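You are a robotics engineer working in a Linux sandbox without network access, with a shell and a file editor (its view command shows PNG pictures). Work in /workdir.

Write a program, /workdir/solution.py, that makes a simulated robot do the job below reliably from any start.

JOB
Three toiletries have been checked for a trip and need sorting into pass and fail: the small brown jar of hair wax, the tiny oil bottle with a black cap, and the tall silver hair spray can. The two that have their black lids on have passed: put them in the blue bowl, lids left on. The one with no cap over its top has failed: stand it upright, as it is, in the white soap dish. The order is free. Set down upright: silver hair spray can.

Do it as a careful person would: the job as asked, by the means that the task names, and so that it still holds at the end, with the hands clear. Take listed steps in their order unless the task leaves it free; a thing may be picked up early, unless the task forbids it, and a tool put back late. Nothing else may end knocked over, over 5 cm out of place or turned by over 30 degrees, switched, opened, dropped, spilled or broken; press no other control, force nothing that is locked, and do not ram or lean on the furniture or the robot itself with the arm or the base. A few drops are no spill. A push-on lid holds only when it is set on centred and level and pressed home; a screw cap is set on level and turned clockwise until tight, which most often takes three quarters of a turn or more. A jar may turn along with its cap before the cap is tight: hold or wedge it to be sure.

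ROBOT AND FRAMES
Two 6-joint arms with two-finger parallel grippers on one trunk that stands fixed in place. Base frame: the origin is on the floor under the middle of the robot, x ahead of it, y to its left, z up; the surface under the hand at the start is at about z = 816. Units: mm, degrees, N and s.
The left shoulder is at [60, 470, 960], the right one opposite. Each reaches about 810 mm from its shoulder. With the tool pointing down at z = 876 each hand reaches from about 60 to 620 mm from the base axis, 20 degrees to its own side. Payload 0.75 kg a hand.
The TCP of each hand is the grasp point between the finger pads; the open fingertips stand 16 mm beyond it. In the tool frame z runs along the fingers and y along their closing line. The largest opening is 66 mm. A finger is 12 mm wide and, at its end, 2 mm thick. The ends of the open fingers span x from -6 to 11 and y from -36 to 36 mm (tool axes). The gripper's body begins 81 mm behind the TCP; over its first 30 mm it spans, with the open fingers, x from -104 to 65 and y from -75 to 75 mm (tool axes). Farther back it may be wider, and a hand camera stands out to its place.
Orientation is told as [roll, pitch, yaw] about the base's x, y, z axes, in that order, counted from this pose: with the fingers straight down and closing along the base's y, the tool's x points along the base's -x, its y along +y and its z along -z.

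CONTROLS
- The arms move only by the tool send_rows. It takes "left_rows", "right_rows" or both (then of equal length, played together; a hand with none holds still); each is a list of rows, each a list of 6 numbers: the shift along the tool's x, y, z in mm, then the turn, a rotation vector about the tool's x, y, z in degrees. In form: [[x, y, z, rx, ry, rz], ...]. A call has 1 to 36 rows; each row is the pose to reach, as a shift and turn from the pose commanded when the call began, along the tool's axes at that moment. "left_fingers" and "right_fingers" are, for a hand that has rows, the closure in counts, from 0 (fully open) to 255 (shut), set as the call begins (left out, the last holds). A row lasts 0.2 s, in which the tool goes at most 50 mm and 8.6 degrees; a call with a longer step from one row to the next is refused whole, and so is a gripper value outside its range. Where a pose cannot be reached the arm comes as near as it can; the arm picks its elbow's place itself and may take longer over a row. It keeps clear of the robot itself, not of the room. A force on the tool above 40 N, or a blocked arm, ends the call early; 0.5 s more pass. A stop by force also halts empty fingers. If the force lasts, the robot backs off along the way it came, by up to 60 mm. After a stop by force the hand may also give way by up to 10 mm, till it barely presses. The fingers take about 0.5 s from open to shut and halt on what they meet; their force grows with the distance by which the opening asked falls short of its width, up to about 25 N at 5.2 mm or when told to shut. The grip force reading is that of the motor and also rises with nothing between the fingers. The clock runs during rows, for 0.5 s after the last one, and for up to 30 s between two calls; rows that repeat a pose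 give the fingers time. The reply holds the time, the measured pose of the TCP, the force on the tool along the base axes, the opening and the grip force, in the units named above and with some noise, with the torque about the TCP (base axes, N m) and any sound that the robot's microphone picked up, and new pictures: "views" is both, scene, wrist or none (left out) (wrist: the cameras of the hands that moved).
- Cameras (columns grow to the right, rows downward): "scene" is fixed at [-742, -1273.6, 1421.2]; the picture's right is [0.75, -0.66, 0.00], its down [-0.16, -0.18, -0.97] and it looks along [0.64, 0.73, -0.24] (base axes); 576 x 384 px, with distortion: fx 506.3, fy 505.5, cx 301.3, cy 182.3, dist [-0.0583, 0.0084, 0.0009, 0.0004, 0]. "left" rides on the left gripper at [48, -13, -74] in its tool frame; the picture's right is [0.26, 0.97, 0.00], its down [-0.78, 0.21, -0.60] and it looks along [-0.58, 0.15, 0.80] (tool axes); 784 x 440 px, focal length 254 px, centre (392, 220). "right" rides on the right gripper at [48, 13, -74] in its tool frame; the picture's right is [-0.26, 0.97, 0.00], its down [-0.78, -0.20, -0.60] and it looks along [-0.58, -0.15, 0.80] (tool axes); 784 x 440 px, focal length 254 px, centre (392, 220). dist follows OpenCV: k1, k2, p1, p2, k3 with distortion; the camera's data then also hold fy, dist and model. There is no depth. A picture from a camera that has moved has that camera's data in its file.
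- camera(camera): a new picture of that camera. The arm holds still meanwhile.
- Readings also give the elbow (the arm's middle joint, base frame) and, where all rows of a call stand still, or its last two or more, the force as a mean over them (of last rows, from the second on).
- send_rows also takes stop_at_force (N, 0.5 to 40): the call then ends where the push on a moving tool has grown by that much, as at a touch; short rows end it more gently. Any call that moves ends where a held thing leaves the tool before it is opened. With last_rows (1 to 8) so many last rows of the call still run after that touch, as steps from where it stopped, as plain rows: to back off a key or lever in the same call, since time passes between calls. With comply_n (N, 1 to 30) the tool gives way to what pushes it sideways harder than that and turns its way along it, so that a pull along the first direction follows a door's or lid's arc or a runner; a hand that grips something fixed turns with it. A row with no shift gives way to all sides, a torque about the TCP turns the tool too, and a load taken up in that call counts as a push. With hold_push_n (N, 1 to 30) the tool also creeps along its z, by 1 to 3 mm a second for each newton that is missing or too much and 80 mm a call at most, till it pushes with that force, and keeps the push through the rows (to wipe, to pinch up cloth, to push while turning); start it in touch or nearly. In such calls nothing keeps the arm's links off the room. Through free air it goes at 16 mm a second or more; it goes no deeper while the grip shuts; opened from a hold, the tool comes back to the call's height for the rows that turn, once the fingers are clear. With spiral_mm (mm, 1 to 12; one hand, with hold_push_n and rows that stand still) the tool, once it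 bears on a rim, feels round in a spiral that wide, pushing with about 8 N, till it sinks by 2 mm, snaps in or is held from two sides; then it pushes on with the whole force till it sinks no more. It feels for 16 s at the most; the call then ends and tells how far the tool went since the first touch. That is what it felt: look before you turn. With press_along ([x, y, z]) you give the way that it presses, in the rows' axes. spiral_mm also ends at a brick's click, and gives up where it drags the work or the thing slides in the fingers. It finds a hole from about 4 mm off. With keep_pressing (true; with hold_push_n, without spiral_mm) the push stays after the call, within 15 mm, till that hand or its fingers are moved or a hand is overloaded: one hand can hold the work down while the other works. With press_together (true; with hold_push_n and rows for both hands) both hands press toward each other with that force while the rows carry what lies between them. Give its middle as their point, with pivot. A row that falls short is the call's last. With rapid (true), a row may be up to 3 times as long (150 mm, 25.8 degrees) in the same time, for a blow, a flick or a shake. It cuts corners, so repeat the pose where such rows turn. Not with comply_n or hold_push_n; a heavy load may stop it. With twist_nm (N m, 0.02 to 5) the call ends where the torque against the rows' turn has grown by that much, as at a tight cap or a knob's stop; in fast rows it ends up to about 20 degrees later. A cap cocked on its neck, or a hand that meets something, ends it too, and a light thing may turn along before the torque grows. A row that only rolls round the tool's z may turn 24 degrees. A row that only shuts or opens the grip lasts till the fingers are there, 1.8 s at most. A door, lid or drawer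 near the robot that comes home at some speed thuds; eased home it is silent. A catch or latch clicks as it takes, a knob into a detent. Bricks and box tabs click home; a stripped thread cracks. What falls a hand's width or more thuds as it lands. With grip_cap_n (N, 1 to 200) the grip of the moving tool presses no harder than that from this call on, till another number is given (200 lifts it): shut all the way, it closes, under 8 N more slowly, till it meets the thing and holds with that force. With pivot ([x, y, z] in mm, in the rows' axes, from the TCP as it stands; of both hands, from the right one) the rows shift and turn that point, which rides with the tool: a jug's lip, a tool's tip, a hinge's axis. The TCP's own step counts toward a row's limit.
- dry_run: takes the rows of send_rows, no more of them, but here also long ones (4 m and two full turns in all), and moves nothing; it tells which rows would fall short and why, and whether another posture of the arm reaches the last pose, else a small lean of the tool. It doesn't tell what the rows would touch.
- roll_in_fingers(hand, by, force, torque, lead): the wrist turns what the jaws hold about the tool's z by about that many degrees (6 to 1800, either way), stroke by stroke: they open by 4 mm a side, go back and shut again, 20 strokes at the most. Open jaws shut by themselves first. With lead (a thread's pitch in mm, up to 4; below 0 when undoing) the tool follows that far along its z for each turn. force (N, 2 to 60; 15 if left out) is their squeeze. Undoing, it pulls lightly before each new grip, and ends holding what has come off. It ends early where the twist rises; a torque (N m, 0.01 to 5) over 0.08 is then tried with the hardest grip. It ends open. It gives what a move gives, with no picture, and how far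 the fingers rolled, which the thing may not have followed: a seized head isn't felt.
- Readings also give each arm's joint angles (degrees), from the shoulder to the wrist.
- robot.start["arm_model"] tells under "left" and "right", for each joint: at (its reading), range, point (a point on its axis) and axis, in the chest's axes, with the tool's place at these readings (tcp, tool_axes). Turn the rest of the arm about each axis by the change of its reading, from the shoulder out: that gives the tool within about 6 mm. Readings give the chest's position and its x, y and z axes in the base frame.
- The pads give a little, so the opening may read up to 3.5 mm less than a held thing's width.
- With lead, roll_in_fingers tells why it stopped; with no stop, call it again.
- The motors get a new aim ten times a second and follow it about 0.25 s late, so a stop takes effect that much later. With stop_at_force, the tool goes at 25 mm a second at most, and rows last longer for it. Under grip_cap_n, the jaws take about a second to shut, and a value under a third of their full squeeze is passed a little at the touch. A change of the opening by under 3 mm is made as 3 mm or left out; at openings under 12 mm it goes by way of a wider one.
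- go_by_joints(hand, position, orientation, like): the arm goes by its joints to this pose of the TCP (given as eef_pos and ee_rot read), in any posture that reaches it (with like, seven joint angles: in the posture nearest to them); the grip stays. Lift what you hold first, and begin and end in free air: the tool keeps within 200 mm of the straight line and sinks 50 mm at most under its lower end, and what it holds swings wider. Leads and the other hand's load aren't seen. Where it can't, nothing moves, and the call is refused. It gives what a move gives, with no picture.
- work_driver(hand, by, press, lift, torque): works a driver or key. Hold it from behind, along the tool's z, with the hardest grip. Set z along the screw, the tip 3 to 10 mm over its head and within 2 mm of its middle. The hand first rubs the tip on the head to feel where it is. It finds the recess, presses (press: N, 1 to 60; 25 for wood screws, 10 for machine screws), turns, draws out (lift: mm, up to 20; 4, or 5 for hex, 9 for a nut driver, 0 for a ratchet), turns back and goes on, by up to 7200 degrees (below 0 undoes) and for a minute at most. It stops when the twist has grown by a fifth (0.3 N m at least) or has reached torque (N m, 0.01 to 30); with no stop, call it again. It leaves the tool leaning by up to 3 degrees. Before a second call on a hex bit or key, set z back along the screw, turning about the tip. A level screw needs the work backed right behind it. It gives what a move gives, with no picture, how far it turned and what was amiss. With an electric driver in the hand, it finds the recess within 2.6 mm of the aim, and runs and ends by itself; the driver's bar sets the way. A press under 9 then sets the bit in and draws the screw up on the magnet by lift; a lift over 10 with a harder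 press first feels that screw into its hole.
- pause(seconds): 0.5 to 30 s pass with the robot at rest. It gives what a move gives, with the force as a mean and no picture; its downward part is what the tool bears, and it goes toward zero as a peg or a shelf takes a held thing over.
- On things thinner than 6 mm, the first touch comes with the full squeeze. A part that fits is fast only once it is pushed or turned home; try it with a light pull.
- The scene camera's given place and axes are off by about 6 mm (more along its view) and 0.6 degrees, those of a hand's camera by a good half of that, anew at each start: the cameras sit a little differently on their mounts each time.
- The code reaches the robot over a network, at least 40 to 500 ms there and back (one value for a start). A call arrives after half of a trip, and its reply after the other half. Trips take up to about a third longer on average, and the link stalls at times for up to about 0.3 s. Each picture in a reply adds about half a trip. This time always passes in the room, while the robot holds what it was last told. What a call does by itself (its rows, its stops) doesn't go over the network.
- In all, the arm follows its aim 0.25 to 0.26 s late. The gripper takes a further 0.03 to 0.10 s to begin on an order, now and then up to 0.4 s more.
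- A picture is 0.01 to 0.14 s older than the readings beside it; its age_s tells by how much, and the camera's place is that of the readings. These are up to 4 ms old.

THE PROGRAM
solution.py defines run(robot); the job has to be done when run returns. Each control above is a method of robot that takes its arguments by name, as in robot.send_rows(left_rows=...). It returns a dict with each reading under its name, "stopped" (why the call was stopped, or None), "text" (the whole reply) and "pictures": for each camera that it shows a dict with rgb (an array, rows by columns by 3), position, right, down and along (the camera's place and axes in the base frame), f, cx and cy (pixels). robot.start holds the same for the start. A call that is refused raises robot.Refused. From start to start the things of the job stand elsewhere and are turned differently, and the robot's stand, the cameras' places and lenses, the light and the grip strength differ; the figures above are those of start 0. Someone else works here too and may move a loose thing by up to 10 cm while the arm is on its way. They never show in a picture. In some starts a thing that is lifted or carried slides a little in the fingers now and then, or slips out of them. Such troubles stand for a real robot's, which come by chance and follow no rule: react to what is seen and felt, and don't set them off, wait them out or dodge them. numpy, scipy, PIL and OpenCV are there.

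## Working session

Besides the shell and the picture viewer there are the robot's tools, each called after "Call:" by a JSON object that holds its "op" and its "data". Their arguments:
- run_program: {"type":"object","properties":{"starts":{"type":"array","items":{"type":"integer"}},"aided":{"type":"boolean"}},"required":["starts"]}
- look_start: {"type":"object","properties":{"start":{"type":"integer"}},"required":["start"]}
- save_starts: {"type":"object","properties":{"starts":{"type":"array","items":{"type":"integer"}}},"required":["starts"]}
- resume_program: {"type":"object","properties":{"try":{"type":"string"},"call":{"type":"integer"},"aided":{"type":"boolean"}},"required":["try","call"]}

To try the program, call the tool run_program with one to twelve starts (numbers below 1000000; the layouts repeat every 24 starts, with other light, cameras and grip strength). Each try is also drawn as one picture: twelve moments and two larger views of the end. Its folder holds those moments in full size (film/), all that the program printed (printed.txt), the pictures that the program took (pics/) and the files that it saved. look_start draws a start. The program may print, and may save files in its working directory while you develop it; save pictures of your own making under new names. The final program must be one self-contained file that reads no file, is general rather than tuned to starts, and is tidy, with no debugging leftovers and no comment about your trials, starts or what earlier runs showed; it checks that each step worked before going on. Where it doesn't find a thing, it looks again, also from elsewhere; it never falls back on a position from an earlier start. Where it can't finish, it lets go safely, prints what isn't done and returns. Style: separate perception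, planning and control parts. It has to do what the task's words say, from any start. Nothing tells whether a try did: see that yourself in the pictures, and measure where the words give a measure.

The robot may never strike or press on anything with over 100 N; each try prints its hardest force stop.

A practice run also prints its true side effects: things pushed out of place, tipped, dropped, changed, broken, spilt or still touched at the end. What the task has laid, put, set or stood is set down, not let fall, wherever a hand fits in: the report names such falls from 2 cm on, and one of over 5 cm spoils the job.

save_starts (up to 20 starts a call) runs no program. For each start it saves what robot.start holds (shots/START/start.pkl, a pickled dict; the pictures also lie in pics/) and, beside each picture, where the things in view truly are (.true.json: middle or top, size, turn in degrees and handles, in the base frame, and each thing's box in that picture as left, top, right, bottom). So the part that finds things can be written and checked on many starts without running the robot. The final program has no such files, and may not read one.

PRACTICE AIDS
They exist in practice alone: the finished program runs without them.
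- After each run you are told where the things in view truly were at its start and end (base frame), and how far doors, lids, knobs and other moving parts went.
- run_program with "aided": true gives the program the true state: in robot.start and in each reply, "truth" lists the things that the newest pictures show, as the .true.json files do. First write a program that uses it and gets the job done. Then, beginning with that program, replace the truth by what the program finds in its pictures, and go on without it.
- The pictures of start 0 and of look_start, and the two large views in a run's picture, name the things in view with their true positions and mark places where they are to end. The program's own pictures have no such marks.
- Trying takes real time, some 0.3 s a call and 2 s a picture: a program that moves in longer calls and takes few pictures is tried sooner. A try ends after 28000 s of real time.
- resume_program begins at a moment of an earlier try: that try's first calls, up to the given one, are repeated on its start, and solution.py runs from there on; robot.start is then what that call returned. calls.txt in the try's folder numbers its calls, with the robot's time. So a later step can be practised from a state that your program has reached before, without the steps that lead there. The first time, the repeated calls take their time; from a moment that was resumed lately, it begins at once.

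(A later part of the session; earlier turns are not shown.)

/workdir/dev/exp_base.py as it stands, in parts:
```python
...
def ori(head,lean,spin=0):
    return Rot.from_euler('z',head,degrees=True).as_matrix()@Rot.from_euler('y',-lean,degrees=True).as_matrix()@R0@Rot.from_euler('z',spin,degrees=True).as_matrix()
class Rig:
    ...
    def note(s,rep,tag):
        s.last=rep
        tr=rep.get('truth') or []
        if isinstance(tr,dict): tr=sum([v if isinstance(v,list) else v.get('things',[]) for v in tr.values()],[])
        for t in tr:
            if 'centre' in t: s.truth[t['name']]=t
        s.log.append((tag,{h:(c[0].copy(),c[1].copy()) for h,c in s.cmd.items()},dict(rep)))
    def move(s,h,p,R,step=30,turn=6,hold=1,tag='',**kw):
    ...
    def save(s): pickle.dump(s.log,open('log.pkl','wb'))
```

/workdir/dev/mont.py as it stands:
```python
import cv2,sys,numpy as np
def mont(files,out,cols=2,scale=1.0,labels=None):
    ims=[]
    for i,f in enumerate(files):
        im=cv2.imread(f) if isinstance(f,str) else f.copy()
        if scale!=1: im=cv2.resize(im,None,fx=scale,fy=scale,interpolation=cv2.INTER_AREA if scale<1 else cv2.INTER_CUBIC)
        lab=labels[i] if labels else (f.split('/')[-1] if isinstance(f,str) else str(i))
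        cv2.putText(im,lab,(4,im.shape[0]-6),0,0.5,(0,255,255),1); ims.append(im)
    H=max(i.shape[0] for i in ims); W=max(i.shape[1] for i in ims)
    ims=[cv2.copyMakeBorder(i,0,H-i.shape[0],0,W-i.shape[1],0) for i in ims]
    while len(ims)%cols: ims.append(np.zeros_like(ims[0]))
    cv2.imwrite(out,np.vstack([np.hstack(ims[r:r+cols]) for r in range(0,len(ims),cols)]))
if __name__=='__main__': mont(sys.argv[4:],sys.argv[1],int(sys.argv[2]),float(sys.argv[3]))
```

View /workdir/view/a.png

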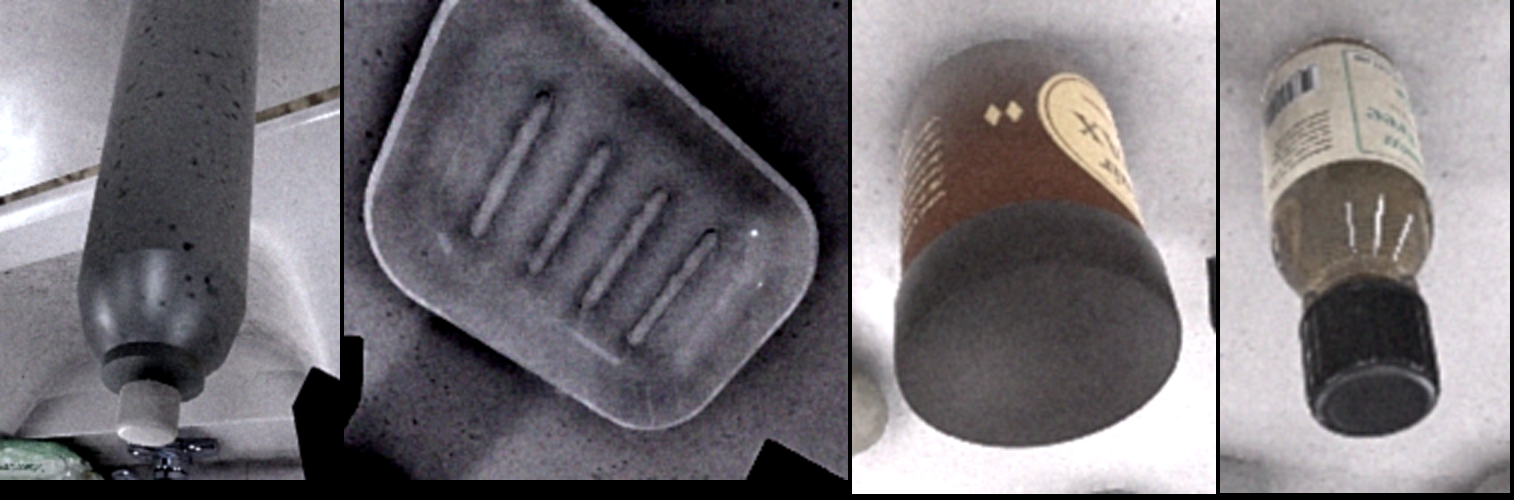

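```bash
cd /workdir; mkdir -p src; cat > src/10_geometry.py <<'E'
"""Sort three toiletries: the lidded two into the bowl, the open spray can upright into the soap dish.

The parts, in order: geometry, shapes, perception, planning, control, and the job itself.
Lengths are in mm and angles in degrees; a pose is a 4 x 4 matrix in the base frame.
"""
from dataclasses import dataclass

import cv2
import numpy as np
from scipy import ndimage
from scipy.spatial.transform import Rotation

COUNTER_Z = 816.0
HANDS = ("left", "right")
UP = np.array([0.0, 0.0, 1.0])


# ---------------------------------------------------------------- geometry

def pose_of(position=(0, 0, 0), rotation=None):
    pose = np.eye(4)
    pose[:3, 3] = position
    if rotation is not None:
        pose[:3, :3] = rotation
    return pose


def turn(rotvec):
    return Rotation.from_rotvec(rotvec, degrees=True).as_matrix()


def rotvec_of(rotation):
    return Rotation.from_matrix(rotation).as_rotvec(degrees=True)


def turn_about(point, rotation):
    return pose_of(point - rotation @ point, rotation)


def shifted(pose, by):
    return pose_of(pose[:3, 3] + by, pose[:3, :3])


def carry(pose, points):
    return points @ pose[:3, :3].T + pose[:3, 3]


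def unit(vectors):
    return vectors / np.maximum(np.linalg.norm(vectors, axis=-1, keepdims=True), 1e-9)


def level(heading):
    return np.array([np.cos(np.radians(heading)), np.sin(np.radians(heading)), 0.0])


def heading_of(vector):
    return np.degrees(np.arctan2(vector[1], vector[0]))


def tilt_of(pose):
    return np.degrees(np.arccos(np.clip(pose[2, 2], -1, 1)))


def apart(a, b):
    """The distance between two poses as seen from above."""
    return np.linalg.norm(a[:2, 3] - b[:2, 3])


def blend(a, b, part):
    rotation = turn(part * rotvec_of(b[:3, :3] @ a[:3, :3].T)) @ a[:3, :3]
    return pose_of(a[:3, 3] + part * (b[:3, 3] - a[:3, 3]), rotation)


def ramp(value, low, high):
    return np.clip((value - low) / (high - low), 0, 1)


FINGERS_DOWN = np.diag([-1.0, 1.0, -1.0])


def tool_rotation(heading, lean):
    """Fingers down and closing level, then leaning so that they point toward the heading."""
    return turn(heading * UP) @ turn([0, -lean, 0]) @ FINGERS_DOWN

E
cat > src/20_shapes.py <<'E'

# ---------------------------------------------------------------- shapes

class RoundShape:
    """A body of revolution, given by its (radius, height) corners from the foot up."""

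    cue = "edge"
    yaws = (0,)

    def __init__(self, name, corners, colours):
        self.name = name
        self.corners = np.array(corners, float)
        self.colours = colours
        self.radius, self.height = self.corners.max(axis=0)
        self._samples = {}

    def radius_at(self, z):
        return np.interp(z, self.corners[:, 1], self.corners[:, 0], left=-1, right=-1)

    def outline(self, eye, step):
        """Points on the outline as seen from the eye, with their outward normals (own frame)."""
        far, azimuth = max(np.hypot(eye[0], eye[1]), 1e-3), np.arctan2(eye[1], eye[0])
        ring = np.vstack([[0, 0], self.corners, [0, self.height]])
        run = np.diff(ring, axis=0)
        out = unit(np.c_[run[:, 1], -run[:, 0]])
        lift = out[:, 1] * (eye[2] - ring[:-1, 1]) - out[:, 0] * ring[:-1, 0]
        rows = []
        for i in range(len(run)):
            if abs(lift[i]) < out[i, 0] * far:
                count = max(1, round(np.linalg.norm(run[i]) / step))
                for part in (np.arange(count) + 0.5) / count:
                    for side in (-1, 1):
                        angle = side * np.arccos(-lift[i] / (out[i, 0] * far))
                        rows.append([*(ring[i] + part * run[i]), angle, *out[i]])
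            if i and run[i - 1, 0] * run[i, 1] > run[i - 1, 1] * run[i, 0]:
                count = max(8, round(2 * np.pi * ring[i, 0] / step))
                for angle in (np.arange(count) + 0.5) * 2 * np.pi / count:
                    a, b = out[i - 1:i + 1, 0] * far * np.cos(angle) + lift[i - 1:i + 1]
                    if a * b < 0:
                        rows.append([*ring[i], angle, *(abs(b) * out[i - 1] + abs(a) * out[i])])
        r, z, angle, out_r, out_z = np.array(rows).reshape(-1, 5).T
        cos, sin = np.cos(angle + azimuth), np.sin(angle + azimuth)
        points, normals = np.c_[r * cos, r * sin, z], unit(np.c_[out_r * cos, out_r * sin, out_z])
        seen = ~self._hidden(points + 0.3 * normals, eye) & ~self._hidden(points + 0.3 * normals, eye, -1)
        return points[seen], normals[seen]

    def _hidden(self, points, eye, way=1):
        sight = points[:, None] + way * np.arange(1, 120, 1.5)[:, None] * unit(eye - points)[:, None]
        return (np.hypot(sight[..., 0], sight[..., 1]) < self.radius_at(sight[..., 2])).any(axis=1)

    def patches(self, eye):
        """Points of known colour on the side that faces the eye, and the names of these colours."""
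        azimuth = np.arctan2(eye[1], eye[0])
        points, names = [], []
        for name, low, high in self.colours:
            for z in np.linspace(low, high, 3):
                for angle in azimuth + np.radians([-45, 0, 45]):
                    r = self.radius_at(z) + 0.3
                    points.append([r * np.cos(angle), r * np.sin(angle), z])
                    names.append(name)
        name = self.colours[-1][0]
        for angle in np.radians([0, 90, 180, 270]):
            r = 0.6 * self.corners[-1, 0]
            points.append([r * np.cos(angle), r * np.sin(angle), self.height + 0.3])
            names.append(name)
        points = np.array(points)
        seen = ~self._hidden(points, eye)
        return points[seen], [name for name, keep in zip(names, seen) if keep]

    def groups(self, eyes):
        """Sorts many viewpoints into like ones: yields their indices, one eye for all, and their azimuths."""
        offset = eyes - [0, 0, self.height / 2]
        reach = np.linalg.norm(offset, axis=1)
        slope = np.round(np.degrees(np.arccos(offset[:, 2] / reach)) / 4).astype(int)
        size = np.round(np.log(reach) / 0.25).astype(int)
        keys = 100 * slope + size
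        for key in np.unique(keys):
            index = np.flatnonzero(keys == key)
            polar, distance = np.radians(4 * (key // 100)), np.exp(0.25 * (key % 100))
            if key not in self._samples:
                eye = np.array([distance * np.sin(polar), 0, distance * np.cos(polar) + self.height / 2])
                self._samples[key] = (*self.outline(eye, (self.height + 2 * self.radius) / 24), *self.patches(eye))
            yield index, self._samples[key], np.arctan2(eyes[index, 1], eyes[index, 0])


class DishShape:
    """A shallow oblong dish, known by the thin bright lines of its rim and ribs."""

    name = "soap dish"
    cue = "ridge"
    yaws = range(0, 180, 5)
    half = np.array([61.3, 43.8])
    squareness = 5.0
    radius, height, floor = 66.0, 24.0, 10.0
    ribs, rib_half = (-30, -10, 10, 30), 20.0

    def outline(self, eye, step):
        angle = np.linspace(0, 2 * np.pi, 400)
        circle = np.c_[np.cos(angle), np.sin(angle)]
        rim = circle / (np.abs(circle / self.half) ** self.squareness).sum(1, keepdims=True) ** (1 / self.squareness)
        way = np.r_[0, np.cumsum(np.linalg.norm(np.diff(rim, axis=0), axis=1))]
        pick = np.searchsorted(way, np.arange(0, way[-1], step))
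        points = [[*rim[i], self.height] for i in pick]
        tangents = [[*(rim[min(i + 1, 399)] - rim[max(i - 1, 0)]), 0] for i in pick]
        for x in self.ribs:
            for y in np.arange(-self.rib_half + step / 2, self.rib_half, step):
                points.append([x, y, self.floor])
                tangents.append([0, 1, 0])
        points = np.array(points)
        return points, unit(np.cross(tangents, eye - points))

    def patches(self, eye):
        points = np.array([[x, y, self.floor] for x in (-40, -20, 0, 20, 40) for y in (-15, 15)], float)
        return points, ["pale"] * len(points)

    def groups(self, eyes):
        eye = eyes.mean(axis=0)
        yield np.arange(len(eyes)), (*self.outline(eye, 10.0), *self.patches(eye)), np.zeros(len(eyes))


JAR = RoundShape("hair wax jar", [(24, 0), (26, 3), (26, 56), (28, 56.1), (28, 70), (26.5, 72)],
                 [("warm", 15, 45), ("black", 60, 69)])
BOTTLE = RoundShape("oil bottle", [(14, 0), (16, 2), (16, 52), (14, 58), (9, 63), (9, 65), (12, 65.1), (12, 81), (10.5, 83)],
                    [("warm", 10, 52), ("black", 68, 80)])
CAN = RoundShape("hair spray can", [(22, 0), (23, 2), (23, 160), (21, 170), (17, 178), (12.7, 183), (12.7, 188), (7.5, 188.1), (7.5, 203)],
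                 [("grey", 15, 75), ("grey", 100, 160), ("pale", 192, 200)])
BOWL = RoundShape("blue bowl", [(35, 0), (60, 15), (76, 40), (85, 71)], [("blue", 30, 66)])
DISH = DishShape()

E
cat > src/30_perception.py <<'E'

# ---------------------------------------------------------------- perception

DIRECTIONS = 16
FINGER_EDGE = np.array([[14.4, 44.5, -10.0], [8.6, 33.3, 17.3], [-1.4, 33.0, 16.6], [-10.5, 35.4, -10.0]])
FINGER_BACK = np.array([[-22.0, 38.0, -45.0], [-60.0, 140.0, -70.0], [30.0, 140.0, -30.0], [22.0, 58.0, -30.0]])
FULL_OPENING = 66.0


def sample(image, pixels):
    """The image's values at these (column, row) places, interpolated."""
    flat = pixels.reshape(-1, pixels.shape[-2], 2).astype(np.float32)
    values = cv2.remap(image, flat, None, cv2.INTER_LINEAR, borderMode=cv2.BORDER_REPLICATE)
    return values.reshape(pixels.shape[:-1] + image.shape[2:])


def blurred(image, sigma):
    return cv2.GaussianBlur(image, (0, 0), sigma)


class View:
    """A hand camera's picture with the camera's pose, and the cues that are drawn from it."""

    def __init__(self, picture, pose, mount, opening):
        self.rgb = np.asarray(picture["rgb"], np.uint8)
        self.focal = picture["f"]
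        self.centre = np.array([picture["cx"], picture["cy"]]) - 0.5
        self.pose = pose
        self.free = self._free_of_fingers(mount, opening)
        smooth = blurred(self.rgb.astype(np.float32), 1.0)
        grey = smooth.mean(axis=2)
        bright = self.free & (grey >= np.median(grey[self.free]))
        self.white = np.median(smooth[bright], axis=0)
        self.tones = self._tones(self.rgb.astype(np.float32) / self.white)
        self.colours = self._colours(blurred(self.tones, 1.3))
        self._cues = {}

    @property
    def eye(self):
        return self.pose[:3, 3]

    def pixels(self, in_camera):
        return in_camera[..., :2] / np.maximum(in_camera[..., 2:], 5.0) * self.focal + self.centre

    def in_camera(self, points):
        return (points - self.eye) @ self.pose[:3, :3]

    def rays(self, pixels):
        return np.c_[(pixels - self.centre) / self.focal, np.ones(len(pixels))] @ self.pose[:3, :3].T

    def cells(self, in_camera):
        """The rows and columns of these points, and whether the picture shows these places."""
        pixels = self.pixels(in_camera)
        column = np.clip(pixels[..., 0] + 0.5, 0, self.free.shape[1] - 1).astype(np.intp)
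        row = np.clip(pixels[..., 1] + 0.5, 0, self.free.shape[0] - 1).astype(np.intp)
        return row, column, self.free[row, column] & (in_camera[..., 2] > 20)

    def shows(self, points):
        return self.cells(self.in_camera(points))[2]

    def _free_of_fingers(self, mount, opening):
        covered = np.zeros(self.rgb.shape[:2], np.uint8)
        for side in (-1, 1):
            corners = (np.vstack([FINGER_EDGE, FINGER_BACK]) + [0, (opening - FULL_OPENING) / 2, 0]) * [1, side, 1]
            outline = self.pixels(carry(np.linalg.inv(mount), corners))
            cv2.fillPoly(covered, [np.round(outline).astype(np.int32)], 1)
        covered[[0, -1]] = covered[:, [0, -1]] = 1
        return cv2.dilate(covered, np.ones((7, 7), np.uint8)) == 0

    @staticmethod
    def _tones(balanced):
        """Lightness, redness and blueness on a log scale; all are zero on the white counter."""
        red, green, blue = np.moveaxis(np.log((balanced + 0.15) / 1.15), 2, 0)
        return np.dstack([(red + green + blue) / 3, red - green, blue - (red + green) / 2]).astype(np.float32)

    @staticmethod
    def _colours(tones):
        light, red, blue = np.moveaxis(tones, 2, 0)
        plain = ramp(np.hypot(red, blue), 0.11, 0.06)
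        return {"black": ramp(light, -0.35, -0.6) * ramp(np.hypot(red, blue), 0.2, 0.12),
                "warm": ramp(red - blue, 0.04, 0.12) * ramp(light, 0.05, -0.05),
                "blue": ramp(blue - red, 0.1, 0.2) * ramp(light, -0.9, -0.6),
                "grey": plain * ramp(light, -0.95, -0.7) * ramp(light, 0.05, -0.1),
                "pale": plain * ramp(light, -0.6, -0.35)}

    def cue(self, kind, slack):
        """For each direction, how surely a sharp edge (or bright ridge) lies within slack pixels."""
        if (kind, slack) not in self._cues:
            strength, normal = self._edges() if kind == "edge" else self._ridges()
            strength = np.where(self.free, strength ** 2 / (1 + strength ** 2), 0).astype(np.float32)
            window = cv2.getStructuringElement(cv2.MORPH_ELLIPSE, (2 * slack + 1, 2 * slack + 1))
            layers = []
            for k in range(DIRECTIONS):
                agreement = ramp(np.cos(2 * (normal - np.float32(np.pi * k / DIRECTIONS))), 0.72, 0.92)
                layers.append(cv2.dilate((255 * strength * agreement).astype(np.uint8), window))
            self._cues[kind, slack] = np.array(layers)
        return self._cues[kind, slack]

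    def _edges(self):
        def slopes(sigma):
            smooth = blurred(self.tones, sigma)
            dx, dy = (cv2.Sobel(smooth, -1, a, 1 - a, scale=1 / 8) for a in (1, 0))
            xx, yy, xy = (dx * dx).sum(2), (dy * dy).sum(2), (dx * dy).sum(2)
            return np.sqrt(xx + yy), 0.5 * np.arctan2(2 * xy, xx - yy)
        (fine, normal), (broad, _) = slopes(1.1), slopes(3.0)
        return np.maximum(fine - broad, 0) / 0.011, normal

    def _ridges(self):
        smooth = blurred(self.tones[..., 0], 1.4)
        xx, yy, xy = (-cv2.Sobel(smooth, -1, a, b, scale=1 / 4) for a, b in ((2, 0), (0, 2), (1, 1)))
        spread = np.hypot(xx - yy, 2 * xy)
        return np.maximum(np.minimum((xx + yy + spread) / 2, spread), 0) / 0.006, 0.5 * np.arctan2(2 * xy, xx - yy)

    def trace(self, kind, pixels, normals, reach):
        """From each pixel along its normal: the way to the likeliest edge or ridge, and its weight."""
        offsets = np.arange(-2 * reach - 3, 2 * reach + 3.01, 0.5)
        across = pixels[:, None] + offsets[:, None] * normals[:, None]
        along = normals[:, None, ::-1] * [1, -1]
        profile = np.mean([sample(self.tones, across + k * along) for k in (-2, -1, 0, 1, 2)], axis=0)
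        if kind == "ridge":
            strength = np.maximum(-ndimage.gaussian_filter1d(profile[..., 0], 2.8, axis=1, order=2), 0) * 4 / 0.006
        else:
            slope = ndimage.gaussian_filter1d(profile * 1.15 if False else np.exp(profile), 1.6, axis=1, order=1) * 2
            strength = np.maximum(slope[..., 0], 0) / 0.06 if kind == "dark" else np.linalg.norm(slope, axis=2) / 0.02
        left, middle, right = strength[:, :-2], strength[:, 1:-1], strength[:, 2:]
        peaks = np.where((middle >= left) & (middle > right), middle, 0)
        best = np.argmax(np.sqrt(peaks) * np.exp(-0.5 * (offsets[1:-1] / reach) ** 2), axis=1)[:, None]
        a, b, c, peak = (np.take_along_axis(v, best, 1)[:, 0] for v in (left, middle, right, peaks))
        way = offsets[1 + best[:, 0]] + np.clip(0.25 * (a - c) / np.minimum(a - 2 * b + c, -1e-6), -0.25, 0.25)
        return way, peak ** 2 / (1 + peak ** 2)


def fit_outline(view, outline, kind, pose, spread, pivot, reaches, start=None):
    """Moves a pose till its outline lies on the picture's edges; gives it with the share that does.

    spread: how far the given pose may be off, as three shifts and three turns about the pivot.
    """
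    change, share = np.zeros(6), 0.0
    if start is not None:
        change[:3] = start[:3, 3] - pose[:3, 3]
    centre = carry(pose, pivot)

    def moved():
        return shifted(turn_about(centre, turn(change[3:])) @ pose, change[:3])

    for reach in reaches:
        now = moved()
        points, normals = outline(carry(np.linalg.inv(now), view.eye))
        points, normals = carry(now, points), normals @ now[:3, :3].T
        shown = view.shows(points) if kind != "dark" else np.ones(len(points), bool)
        if shown.sum() < 12:
            return now, 0.0
        points, normals = points[shown], normals[shown]
        seen, across = view.in_camera(points), normals @ view.pose[:3, :3]
        way, weight = view.trace(kind, view.pixels(seen), unit(across[:, :2]), reach)
        gain = normals * (view.focal / seen[:, 2] / np.linalg.norm(across[:, :2], axis=1))[:, None]
        slopes = np.c_[gain, np.radians(np.cross(points - centre - change[:3], gain))]
        step = np.zeros(6)
        for _ in range(4):
            trust = weight / (1 + ((way - slopes @ step) / (0.5 * reach)) ** 2) ** 2 * min(1, 60 / len(way))
            stiffness = np.diag(1 / np.square(spread))
            step = np.linalg.solve((slopes.T * trust) @ slopes + stiffness, slopes.T @ (trust * way) - stiffness @ change)
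        change += step
        share = np.mean(weight * (np.abs(way - slopes @ step) < 1.2))
    return moved(), share


def measure_mount(view, mount):
    """The camera's true pose in the tool frame, from the outline of the open fingertips; or None."""
    parts = np.linspace(0.1, 0.9, 12)[:, None]
    edges = [(FINGER_EDGE[i] * [1, side, 1], FINGER_EDGE[i + 1] * [1, side, 1], side) for side in (-1, 1) for i in range(3)]
    points = np.vstack([a + parts * (b - a) for a, b, _ in edges])
    tangents = np.repeat([side * (b - a) for a, b, side in edges], len(parts), axis=0)

    def outline(eye):
        return points, unit(np.cross(tangents, points - eye))

    tool = view.pose @ np.linalg.inv(mount)
    steps = np.arange(-12, 12.1, 1.0)
    shifts = np.stack(np.meshgrid(steps, steps, steps), -1).reshape(-1, 3)
    seen = view.in_camera(carry(tool, points)[::2] + shifts[:, None])
    normals = unit((outline(mount[:3, 3])[1][::2] @ mount[:3, :3])[:, :2])
    outside, inside = (sample(view.tones[..., 0].copy(), view.pixels(seen) + k * normals) for k in (2.5, -2.5))
    start = shifted(tool, shifts[np.clip(outside - inside, -0.5, 0.5).sum(axis=1).argmax()])
    found, share = fit_outline(view, outline, "dark", tool, [4, 4, 4, 0.2, 0.2, 0.2], mount[:3, 3], (3, 2, 1.5, 1), start)
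    return np.linalg.inv(found) @ view.pose if share > 0.7 else None


def measure_attitude(view, spread):
    """The turn that brings the picture's straight lines onto the room's axes, and how sure it is.

    spread: how far, in degrees, the view's attitude may be off.
    """
    found = cv2.createLineSegmentDetector().detect(cv2.cvtColor(view.rgb, cv2.COLOR_RGB2GRAY))[0]
    ends = np.zeros((0, 2, 2)) if found is None else found.reshape(-1, 2, 2)
    length = np.linalg.norm(ends[:, 0] - ends[:, 1], axis=1)
    column, row = ends.mean(axis=1).astype(int).T
    keep = (length > 20) & view.free[row.clip(0, view.free.shape[0] - 1), column.clip(0, view.free.shape[1] - 1)]
    if keep.sum() < 5:
        return np.eye(3), spread
    planes, length = unit(np.cross(view.rays(ends[keep, 0]), view.rays(ends[keep, 1]))), length[keep]
    steps = np.linspace(-2.5 * spread, 2.5 * spread, 17)
    turns = np.stack(np.meshgrid(steps, steps, steps), -1).reshape(-1, 3)
    misses = np.degrees(np.abs(turn(turns) @ planes.T).min(axis=1))
    votes = np.exp(-0.5 * (misses / 0.7) ** 2) @ np.sqrt(length / 40) - 0.5 * (turns ** 2).sum(axis=1) / spread ** 2
    best = turns[votes.argmax()]
    for tolerance in (0.8, 0.6, 0.5, 0.4, 0.4):
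        turned = planes @ turn(best).T
        axis = np.abs(turned).argmin(axis=1)
        miss, slopes = np.degrees(turned[np.arange(len(axis)), axis]), np.cross(turned, np.eye(3)[axis])
        trust = np.exp(-0.5 * (miss / tolerance) ** 2) * length / 40 / 0.5 ** 2
        stiffness = (slopes.T * trust) @ slopes + np.eye(3) / spread ** 2
        best = best - np.linalg.solve(stiffness, slopes.T @ (trust * miss) + best / spread ** 2)
    return turn(best), np.linalg.eigvalsh(stiffness)[0] ** -0.5


def match(view, shape, rotation, places, slack):
    """For the shape at each of these places: how well the picture agrees, and how much of it is in view."""
    agreement, in_view = np.zeros(len(places)), np.zeros(len(places))
    cue = view.cue(shape.cue, slack)
    origins = view.in_camera(places).astype(np.float32)
    axes = (rotation.T @ view.pose[:3, :3]).astype(np.float32)
    for index, (points, normals, patches, names), azimuth in shape.groups((view.eye - places) @ rotation):
        if not len(points) or not len(patches):
            continue
        cos, sin = (f(azimuth)[:, None].astype(np.float32) for f in (np.cos, np.sin))
        frames = np.stack([cos * axes[0] + sin * axes[1], cos * axes[1] - sin * axes[0], np.ones_like(cos) * axes[2]], 1)
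        row, column, shown = view.cells(points.astype(np.float32) @ frames + origins[index, None])
        across = normals.astype(np.float32) @ frames
        direction = np.rint(np.arctan2(across[..., 1], across[..., 0]) * (DIRECTIONS / np.pi)).astype(np.intp) % DIRECTIONS
        edges = (cue[direction, row, column] * shown).sum(axis=1) / 255 / np.maximum(shown.sum(axis=1), 1)
        in_view[index] = shown.mean(axis=1)
        row, column, shown = view.cells(patches.astype(np.float32) @ frames + origins[index, None])
        colour = np.ones(len(index))
        for name in set(names):
            own = np.array(names) == name
            votes = (view.colours[name][row[:, own], column[:, own]] * shown[:, own]).sum(axis=1)
            colour *= ramp((votes + 0.3) / (shown[:, own].sum(axis=1) + 0.6), -0.2, 0.7)
        agreement[index] = edges * colour
    return agreement, in_view

E
cat > dev/build.py <<'E'
import glob,sys
src=''.join(open(f).read() for f in sorted(glob.glob('/workdir/src/*.py'))).rstrip()+'\n'
open('/workdir/dev/sol.py','w').write(src)
if len(sys.argv)>1:
    extra=''.join(open('/workdir/dev/'+f).read() for f in sys.argv[1:] if f!='final')
    open('/workdir/solution.py','w').write(src+extra)
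E
python3 dev/build.py; cat > dev/util.py <<'E'
from sol import *
import pickle, json, time
from mont import mont
np.set_printoptions(precision=1,suppress=True,linewidth=200)
WR=np.array([0,0,-200.])
NAMES={JAR:'hair wax tin',BOTTLE:'oil dropper bottle',CAN:'hair spray can',BOWL:'small plastic bowl',DISH:'soap dish'}
def readpose(rep,h): return pose_of(rep[h+'_eef_pos'],Rotation.from_euler('xyz',rep[h+'_ee_rot'],degrees=True).as_matrix()@FINGERS_DOWN)
def campose(p): return pose_of(p['position'],np.c_[p['right'],p['down'],p['along']])
def truepose(t): return pose_of([*t['centre'][:2],t['foot_top_z'][0]],turn(t['yaw']*UP))
def draw(im,view,shape,pose,col=(0,0,255),k=1,off=(0,0),step=2):
    pts,_=shape.outline(carry(np.linalg.inv(pose),view.eye),step)
    for u in view.pixels(view.in_camera(carry(pose,pts))):
        u=(u-off+.5)*k-.5
        if np.abs(u).max()<5000: cv2.circle(im,tuple(np.round(u).astype(int)),0 if k<2 else 1,col,-1)
def views_of(log):
    st={}
    for tag,cmd,rep in log:
        for h,p in rep['pictures'].items():
            if h=='scene': continue
            T=readpose(rep,h); w=rep[h+'_gripper_width']
            if h not in st:
                M=np.linalg.inv(T)@campose(p); M2=measure_mount(View(p,T@M,M,w),M)
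                st[h]=[M2 if M2 is not None else M,np.eye(3),3.0]
            M,E,sp=st[h]
            T2=T@turn_about(WR,E); v=View(p,T2@M,M,w)
            R,sd=measure_attitude(v,sp); E=T[:3,:3].T@R@T2[:3,:3]; st[h]=[M,E,1.2]
            v.tool=T@turn_about(WR,E); v.pose=v.tool@M; v.tag=tag; v.h=h; v.rep=rep; v.sd=sd; v.E=rotvec_of(E); v.mount=M
            yield v
E
cat > dev/a5.py <<'E'
from util import *
for s in range(10):
    rep=pickle.load(open(f'../shots/{s}/start.pkl','rb'))
    for h in HANDS:
        p=rep['pictures'][h];T=readpose(rep,h);M=np.linalg.inv(T)@campose(p); t=time.time(); v=View(p,T@M,M,66); M2=measure_mount(v,M)
        print(s,h,None if M2 is None else M2[:3,3]-M[:3,3],rotvec_of(measure_attitude(v,3)[0]),round(time.time()-t,2),end=' | ')
    print()
L=pickle.load(open('../runs/003_start1/log.pkl','rb')); TR={t['name']:t for t in L[0][2]['truth'] if 'centre' in t}
ims=[]
for v in views_of(L):
    if v.tag in('l_survey','l_survey2closed','can70','dish960','jar90','bot55'):
        im=v.rgb[...,::-1].copy(); im[~v.free]=im[~v.free]//2+np.uint8([0,60,0])
        for sh,n in NAMES.items(): draw(im,v,sh,truepose(TR[n]))
        ims.append(im)
mont(ims,'../view/a.png',2)
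E
cd dev; python3 a5.py
```

```text
0 left None [-0.1 -4.5 -3.2] 0.2 | 0 right None [ 0.1 -0.2  0. ] 0.14 | 
1 left None [-0.5 -1.7 -1.7] 0.14 | 1 right None [-2.3  0.3  0.3] 0.12 | 
2 left None [ 0.2 -3.   4. ] 0.14 | 2 right None [ 1.1 -0.2  0.9] 0.11 | 
3 left None [-2.1 -3.4  1.8] 0.11 | 3 right None [ 0.7 -0.5 -0.8] 0.1 | 
4 left None [-3.1 -0.9 -0.1] 0.11 | 4 right None [ 1.6  1.6 -2.9] 0.11 | 
5 left None [ 1.  -2.4  1. ] 0.11 | 5 right None [-0.7  1.8  1.1] 0.11 | 
6 left None [-1.   1.2 -2.7] 0.11 | 6 right None [7.5 1.8 1.9] 0.1 | 
7 left None [-1.6 -0.1  0.6] 0.13 | 7 right None [-2.6 -0.9  2.8] 0.11 | 
8 left None [ 1.3  2.1 -3. ] 0.11 | 8 right None [-0.2 -0.6  0.2] 0.11 | 
9 left None [ 1.2 -3.8  1.7] 0.13 | 9 right None [-3.  -2.3  4.9] 0.12 | 
```

View /workdir/view/a.png

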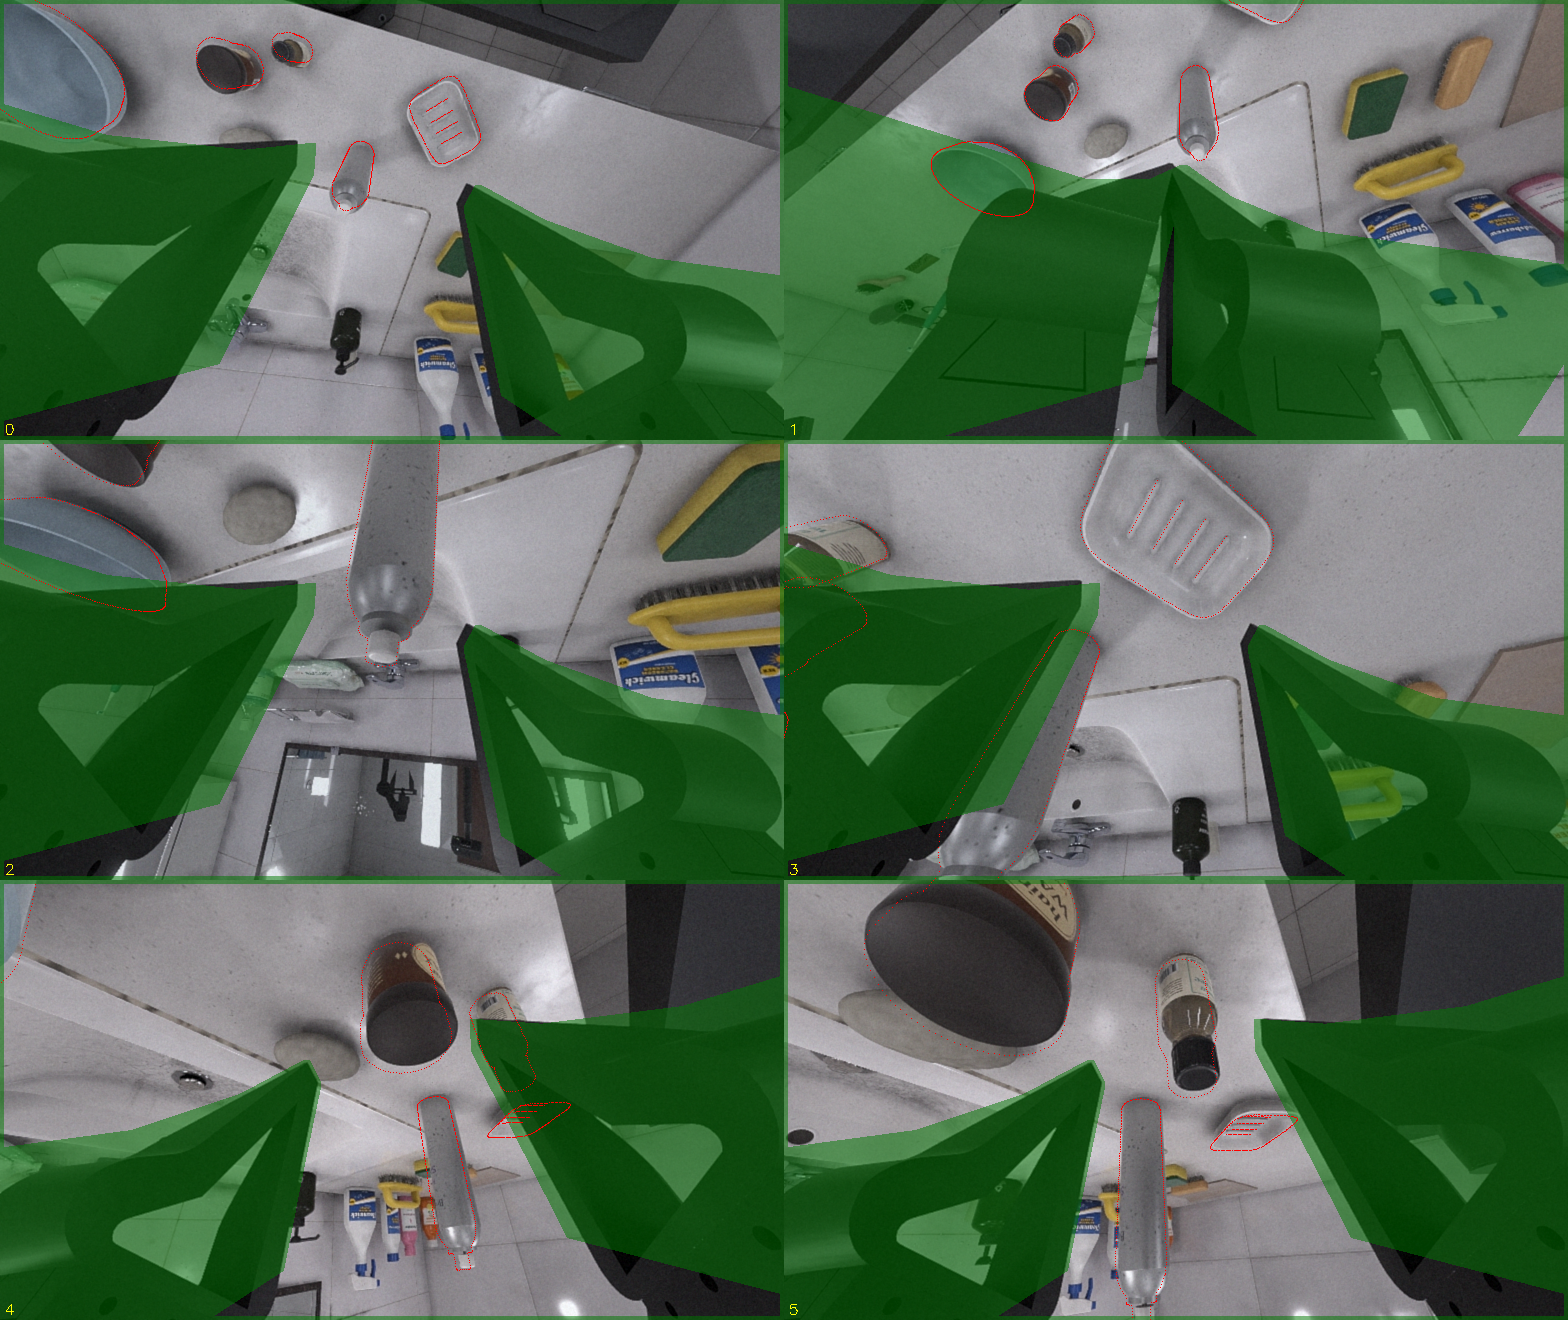

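```bash
cd /workdir; python3 - <<'E'
import re
f='src/30_perception.py'; s=open(f).read()
s=s.replace("return points, unit(np.cross(tangents, points - eye))\n\n    tool","return points, unit(np.cross(tangents, eye - points))\n\n    tool")
s=s.replace("FINGER_BACK = np.array([[-22.0, 38.0, -45.0], [-60.0, 140.0, -70.0], [30.0, 140.0, -30.0], [22.0, 58.0, -30.0]])",
"FINGER_BACK = np.array([[-27.0, 39.8, -60.0], [-22.0, 38.0, -85.0], [5.0, 85.0, -85.0], [5.0, 88.0, -45.0],\n                        [15.0, 72.0, -33.0], [17.5, 51.0, -24.0]])")
s=s.replace("profile * 1.15 if False else np.exp(profile)","np.exp(profile)")
open(f,'w').write(s)
E
python3 dev/build.py; cd dev; cat > a5.py <<'E'
from util import *
for s in range(24):
    rep=pickle.load(open(f'../shots/{s}/start.pkl','rb'))
    for h in HANDS:
        p=rep['pictures'][h];T=readpose(rep,h);M=np.linalg.inv(T)@campose(p); t=time.time(); v=View(p,T@M,M,66); M2=measure_mount(v,M)
        print(s,h,None if M2 is None else M2[:3,3]-M[:3,3],end=' | ')
    if s%2: print()
L=pickle.load(open('../runs/003_start1/log.pkl','rb')); TR={t['name']:t for t in L[0][2]['truth'] if 'centre' in t}
ims=[]
for v in views_of(L):
    if v.tag in('l_survey','l_survey2closed'):
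        im=v.rgb[...,::-1].copy(); im[~v.free]=im[~v.free]//2+np.uint8([0,60,0])
        for sh,n in NAMES.items(): draw(im,v,sh,truepose(TR[n]))
        ims.append(im)
    if v.h=='right' and v.tag in('start','jar55','bot55') : print(np.linalg.inv(readpose(v.rep,v.h))[:3]@campose(v.rep['pictures'][v.h])[:,3])
mont(ims,'../view/a.png',2)
E
python3 a5.py
```

```text
0 left [-3.5  3.6  0.6] | 0 right [-0.2 -0.6  4.9] | 1 left [-1.   5.4 -0.6] | 1 right [-1.3 -1.1  0.6] | 
2 left [ 2.2  2.1 -1.6] | 2 right [-2.4  1.7  4.8] | 3 left [ 0.7  1.4 -4.2] | 3 right [-0.7 -1.1 -4.7] | 
4 left [1.2 3.4 0.7] | 4 right [-1.2  2.8 -2. ] | 5 left [-2.7  2.2  1.9] | 5 right [ 2.1  3.6 -1.8] | 
6 left [ 2.1 -0.4 -2.5] | 6 right [ 0.  -0.4 -2.1] | 7 left [-2.5 -1.7 -3.5] | 7 right [-1.4 -3.3  6.4] | 
8 left [ 2.8 -3.3 -4.3] | 8 right [-2.4  3.2 -2.4] | 9 left [2.7 2.9 2.2] | 9 right [ 1.2 -0.6 -7.7] | 
10 left [3.1 0.4 1.6] | 10 right [ 1.5  0.8 -2.2] | 11 left [-0.5 -1.4 -1.3] | 11 right [-2.7 -0.6 -0.2] | 
12 left [ 3.2 -1.5 -2.8] | 12 right [3.8 3.8 0.1] | 13 left [ 2.5  0.5 -0.8] | 13 right [-2.3 -0.4  7. ] | 
14 left [-2.1  1.1  0.8] | 14 right [ 3.8 -3.8  3.4] | 15 left [-2.6 -0.6  3.4] | 15 right [ 6.4  0.2 -0.7] | 
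16 left [-0.9 -0.5  1.3] | 16 right [ 2.7 -1.5  1.2] | 17 left [ 4.6 -1.6 -2.7] | 17 right [-0.7  2.6 -0.5] | 
18 left [ 3.7  1.6 -4.1] | 18 right [-6.2 -1.4  6.9] | 19 left [ 1.3  0.1 -2.1] | 19 right [ 1.1 -1.7  3.3] | 
20 left [-0.2 -0.8 -4. ] | 20 right [-0.6  3.7  1.4] | 21 left [-2.3  2.  -1.4] | 21 right [-6.8 -1.5  3. ] | 
22 left [-1.6  0.8  3. ] | 22 right [0.2 4.3 2.3] | 23 left [-1.3 -3.8  1.9] | 23 right [-0.6  2.9 -1.2] | 
[ 47.9  12.7 -74.2]
[ 48.2  12.4 -74.4]
[ 48.1  12.1 -74.2]
```

View /workdir/view/a.png

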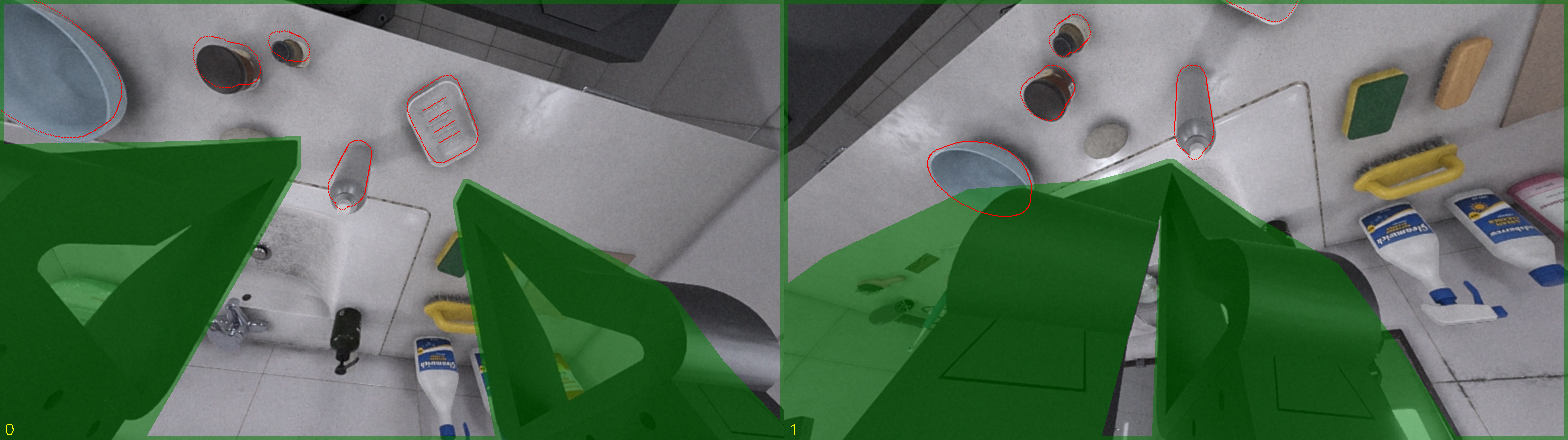

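```bash
cd /workdir; sed -i 's/\[5.0, 88.0, -45.0\],/[16.0, 86.0, -52.0],/' src/30_perception.py; python3 dev/build.py; cat > dev/exp2.py <<'E'
def run(robot):
    g=Rig(robot)
    V=dict(views='wrist')
    def look(h,tag):
        rep=robot.camera(camera=h); g.note(rep,tag); return rep
    g.move('left',[270,270,1180],ori(0,-3),tag='A',**V)
    g.move('right',[270,-160,1180],ori(0,-3),tag='A',**V)
    g.move('left',[320,260,1165],ori(0,17),tag='B',**V)
    g.move('right',[320,-150,1165],ori(0,17),tag='B',**V)
    T={k:np.array(v['centre']) for k,v in g.truth.items()}
    can,dish,jar,bot,bowl=[T[k] for k in('hair spray can','soap dish','hair wax tin','oil dropper bottle','small plastic bowl')]
    g.move('right',[290,-330,1130],ori(30,0),tag='park')
    hd=np.degrees(np.arctan2(can[1]-470,can[0]-60))
    R=ori(hd,20)
    for back in (140,85,140):
        g.move('left',np.r_[can[:2],965]-back*R[:,2],R,tag='can%d'%back,fingers=0,**(V if back<100 or 'can85' not in [l[0] for l in g.log] else {}))
    hd=np.degrees(np.arctan2(dish[1]-470,dish[0]-60))
    R=ori(hd,0); u=np.array([np.cos(np.radians(hd)),np.sin(np.radians(hd)),0])
    g.move('left',np.r_[dish[:2],1090]-20*u,R,tag='dishhigh')
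    g.move('left',np.r_[dish[:2],1060]-20*u,R,tag='dish',**V)
    if np.linalg.norm((can-dish)[:2])>165:
        g.move('left',np.r_[dish[:2],950]-15*u,R,tag='dishlow',**V)
        g.move('left',np.r_[dish[:2],1090]-20*u,R,tag='dishhigh')
    g.move('left',[300,420,1130],ori(0,0),tag='park')
    for name,o in(('jar',jar),('bot',bot)):
        if name=='bot' and np.linalg.norm((can-o)[:2])<150: continue
        hd=np.degrees(np.arctan2(o[1]+470,o[0]-60)); R=ori(hd,25)
        for back in (230,130,75,230):
            if back<100 and np.linalg.norm((can-o)[:2])<150: continue
            g.move('right',np.r_[o[:2],865]-back*R[:,2],R,tag=name+str(back),**(V if back<200 else {}))
    hd=np.degrees(np.arctan2(bowl[1]+470,bowl[0]-60))
    R=ori(hd,15); g.move('right',np.r_[bowl[:2],850]-200*R[:,2],R,tag='bowl')
    rep=look('right','bowl'); print(rep.keys(),rep['text'])
    g.save()
E
cat dev/exp_base.py dev/exp2.py > solution.py
```

```text
(no output)
```

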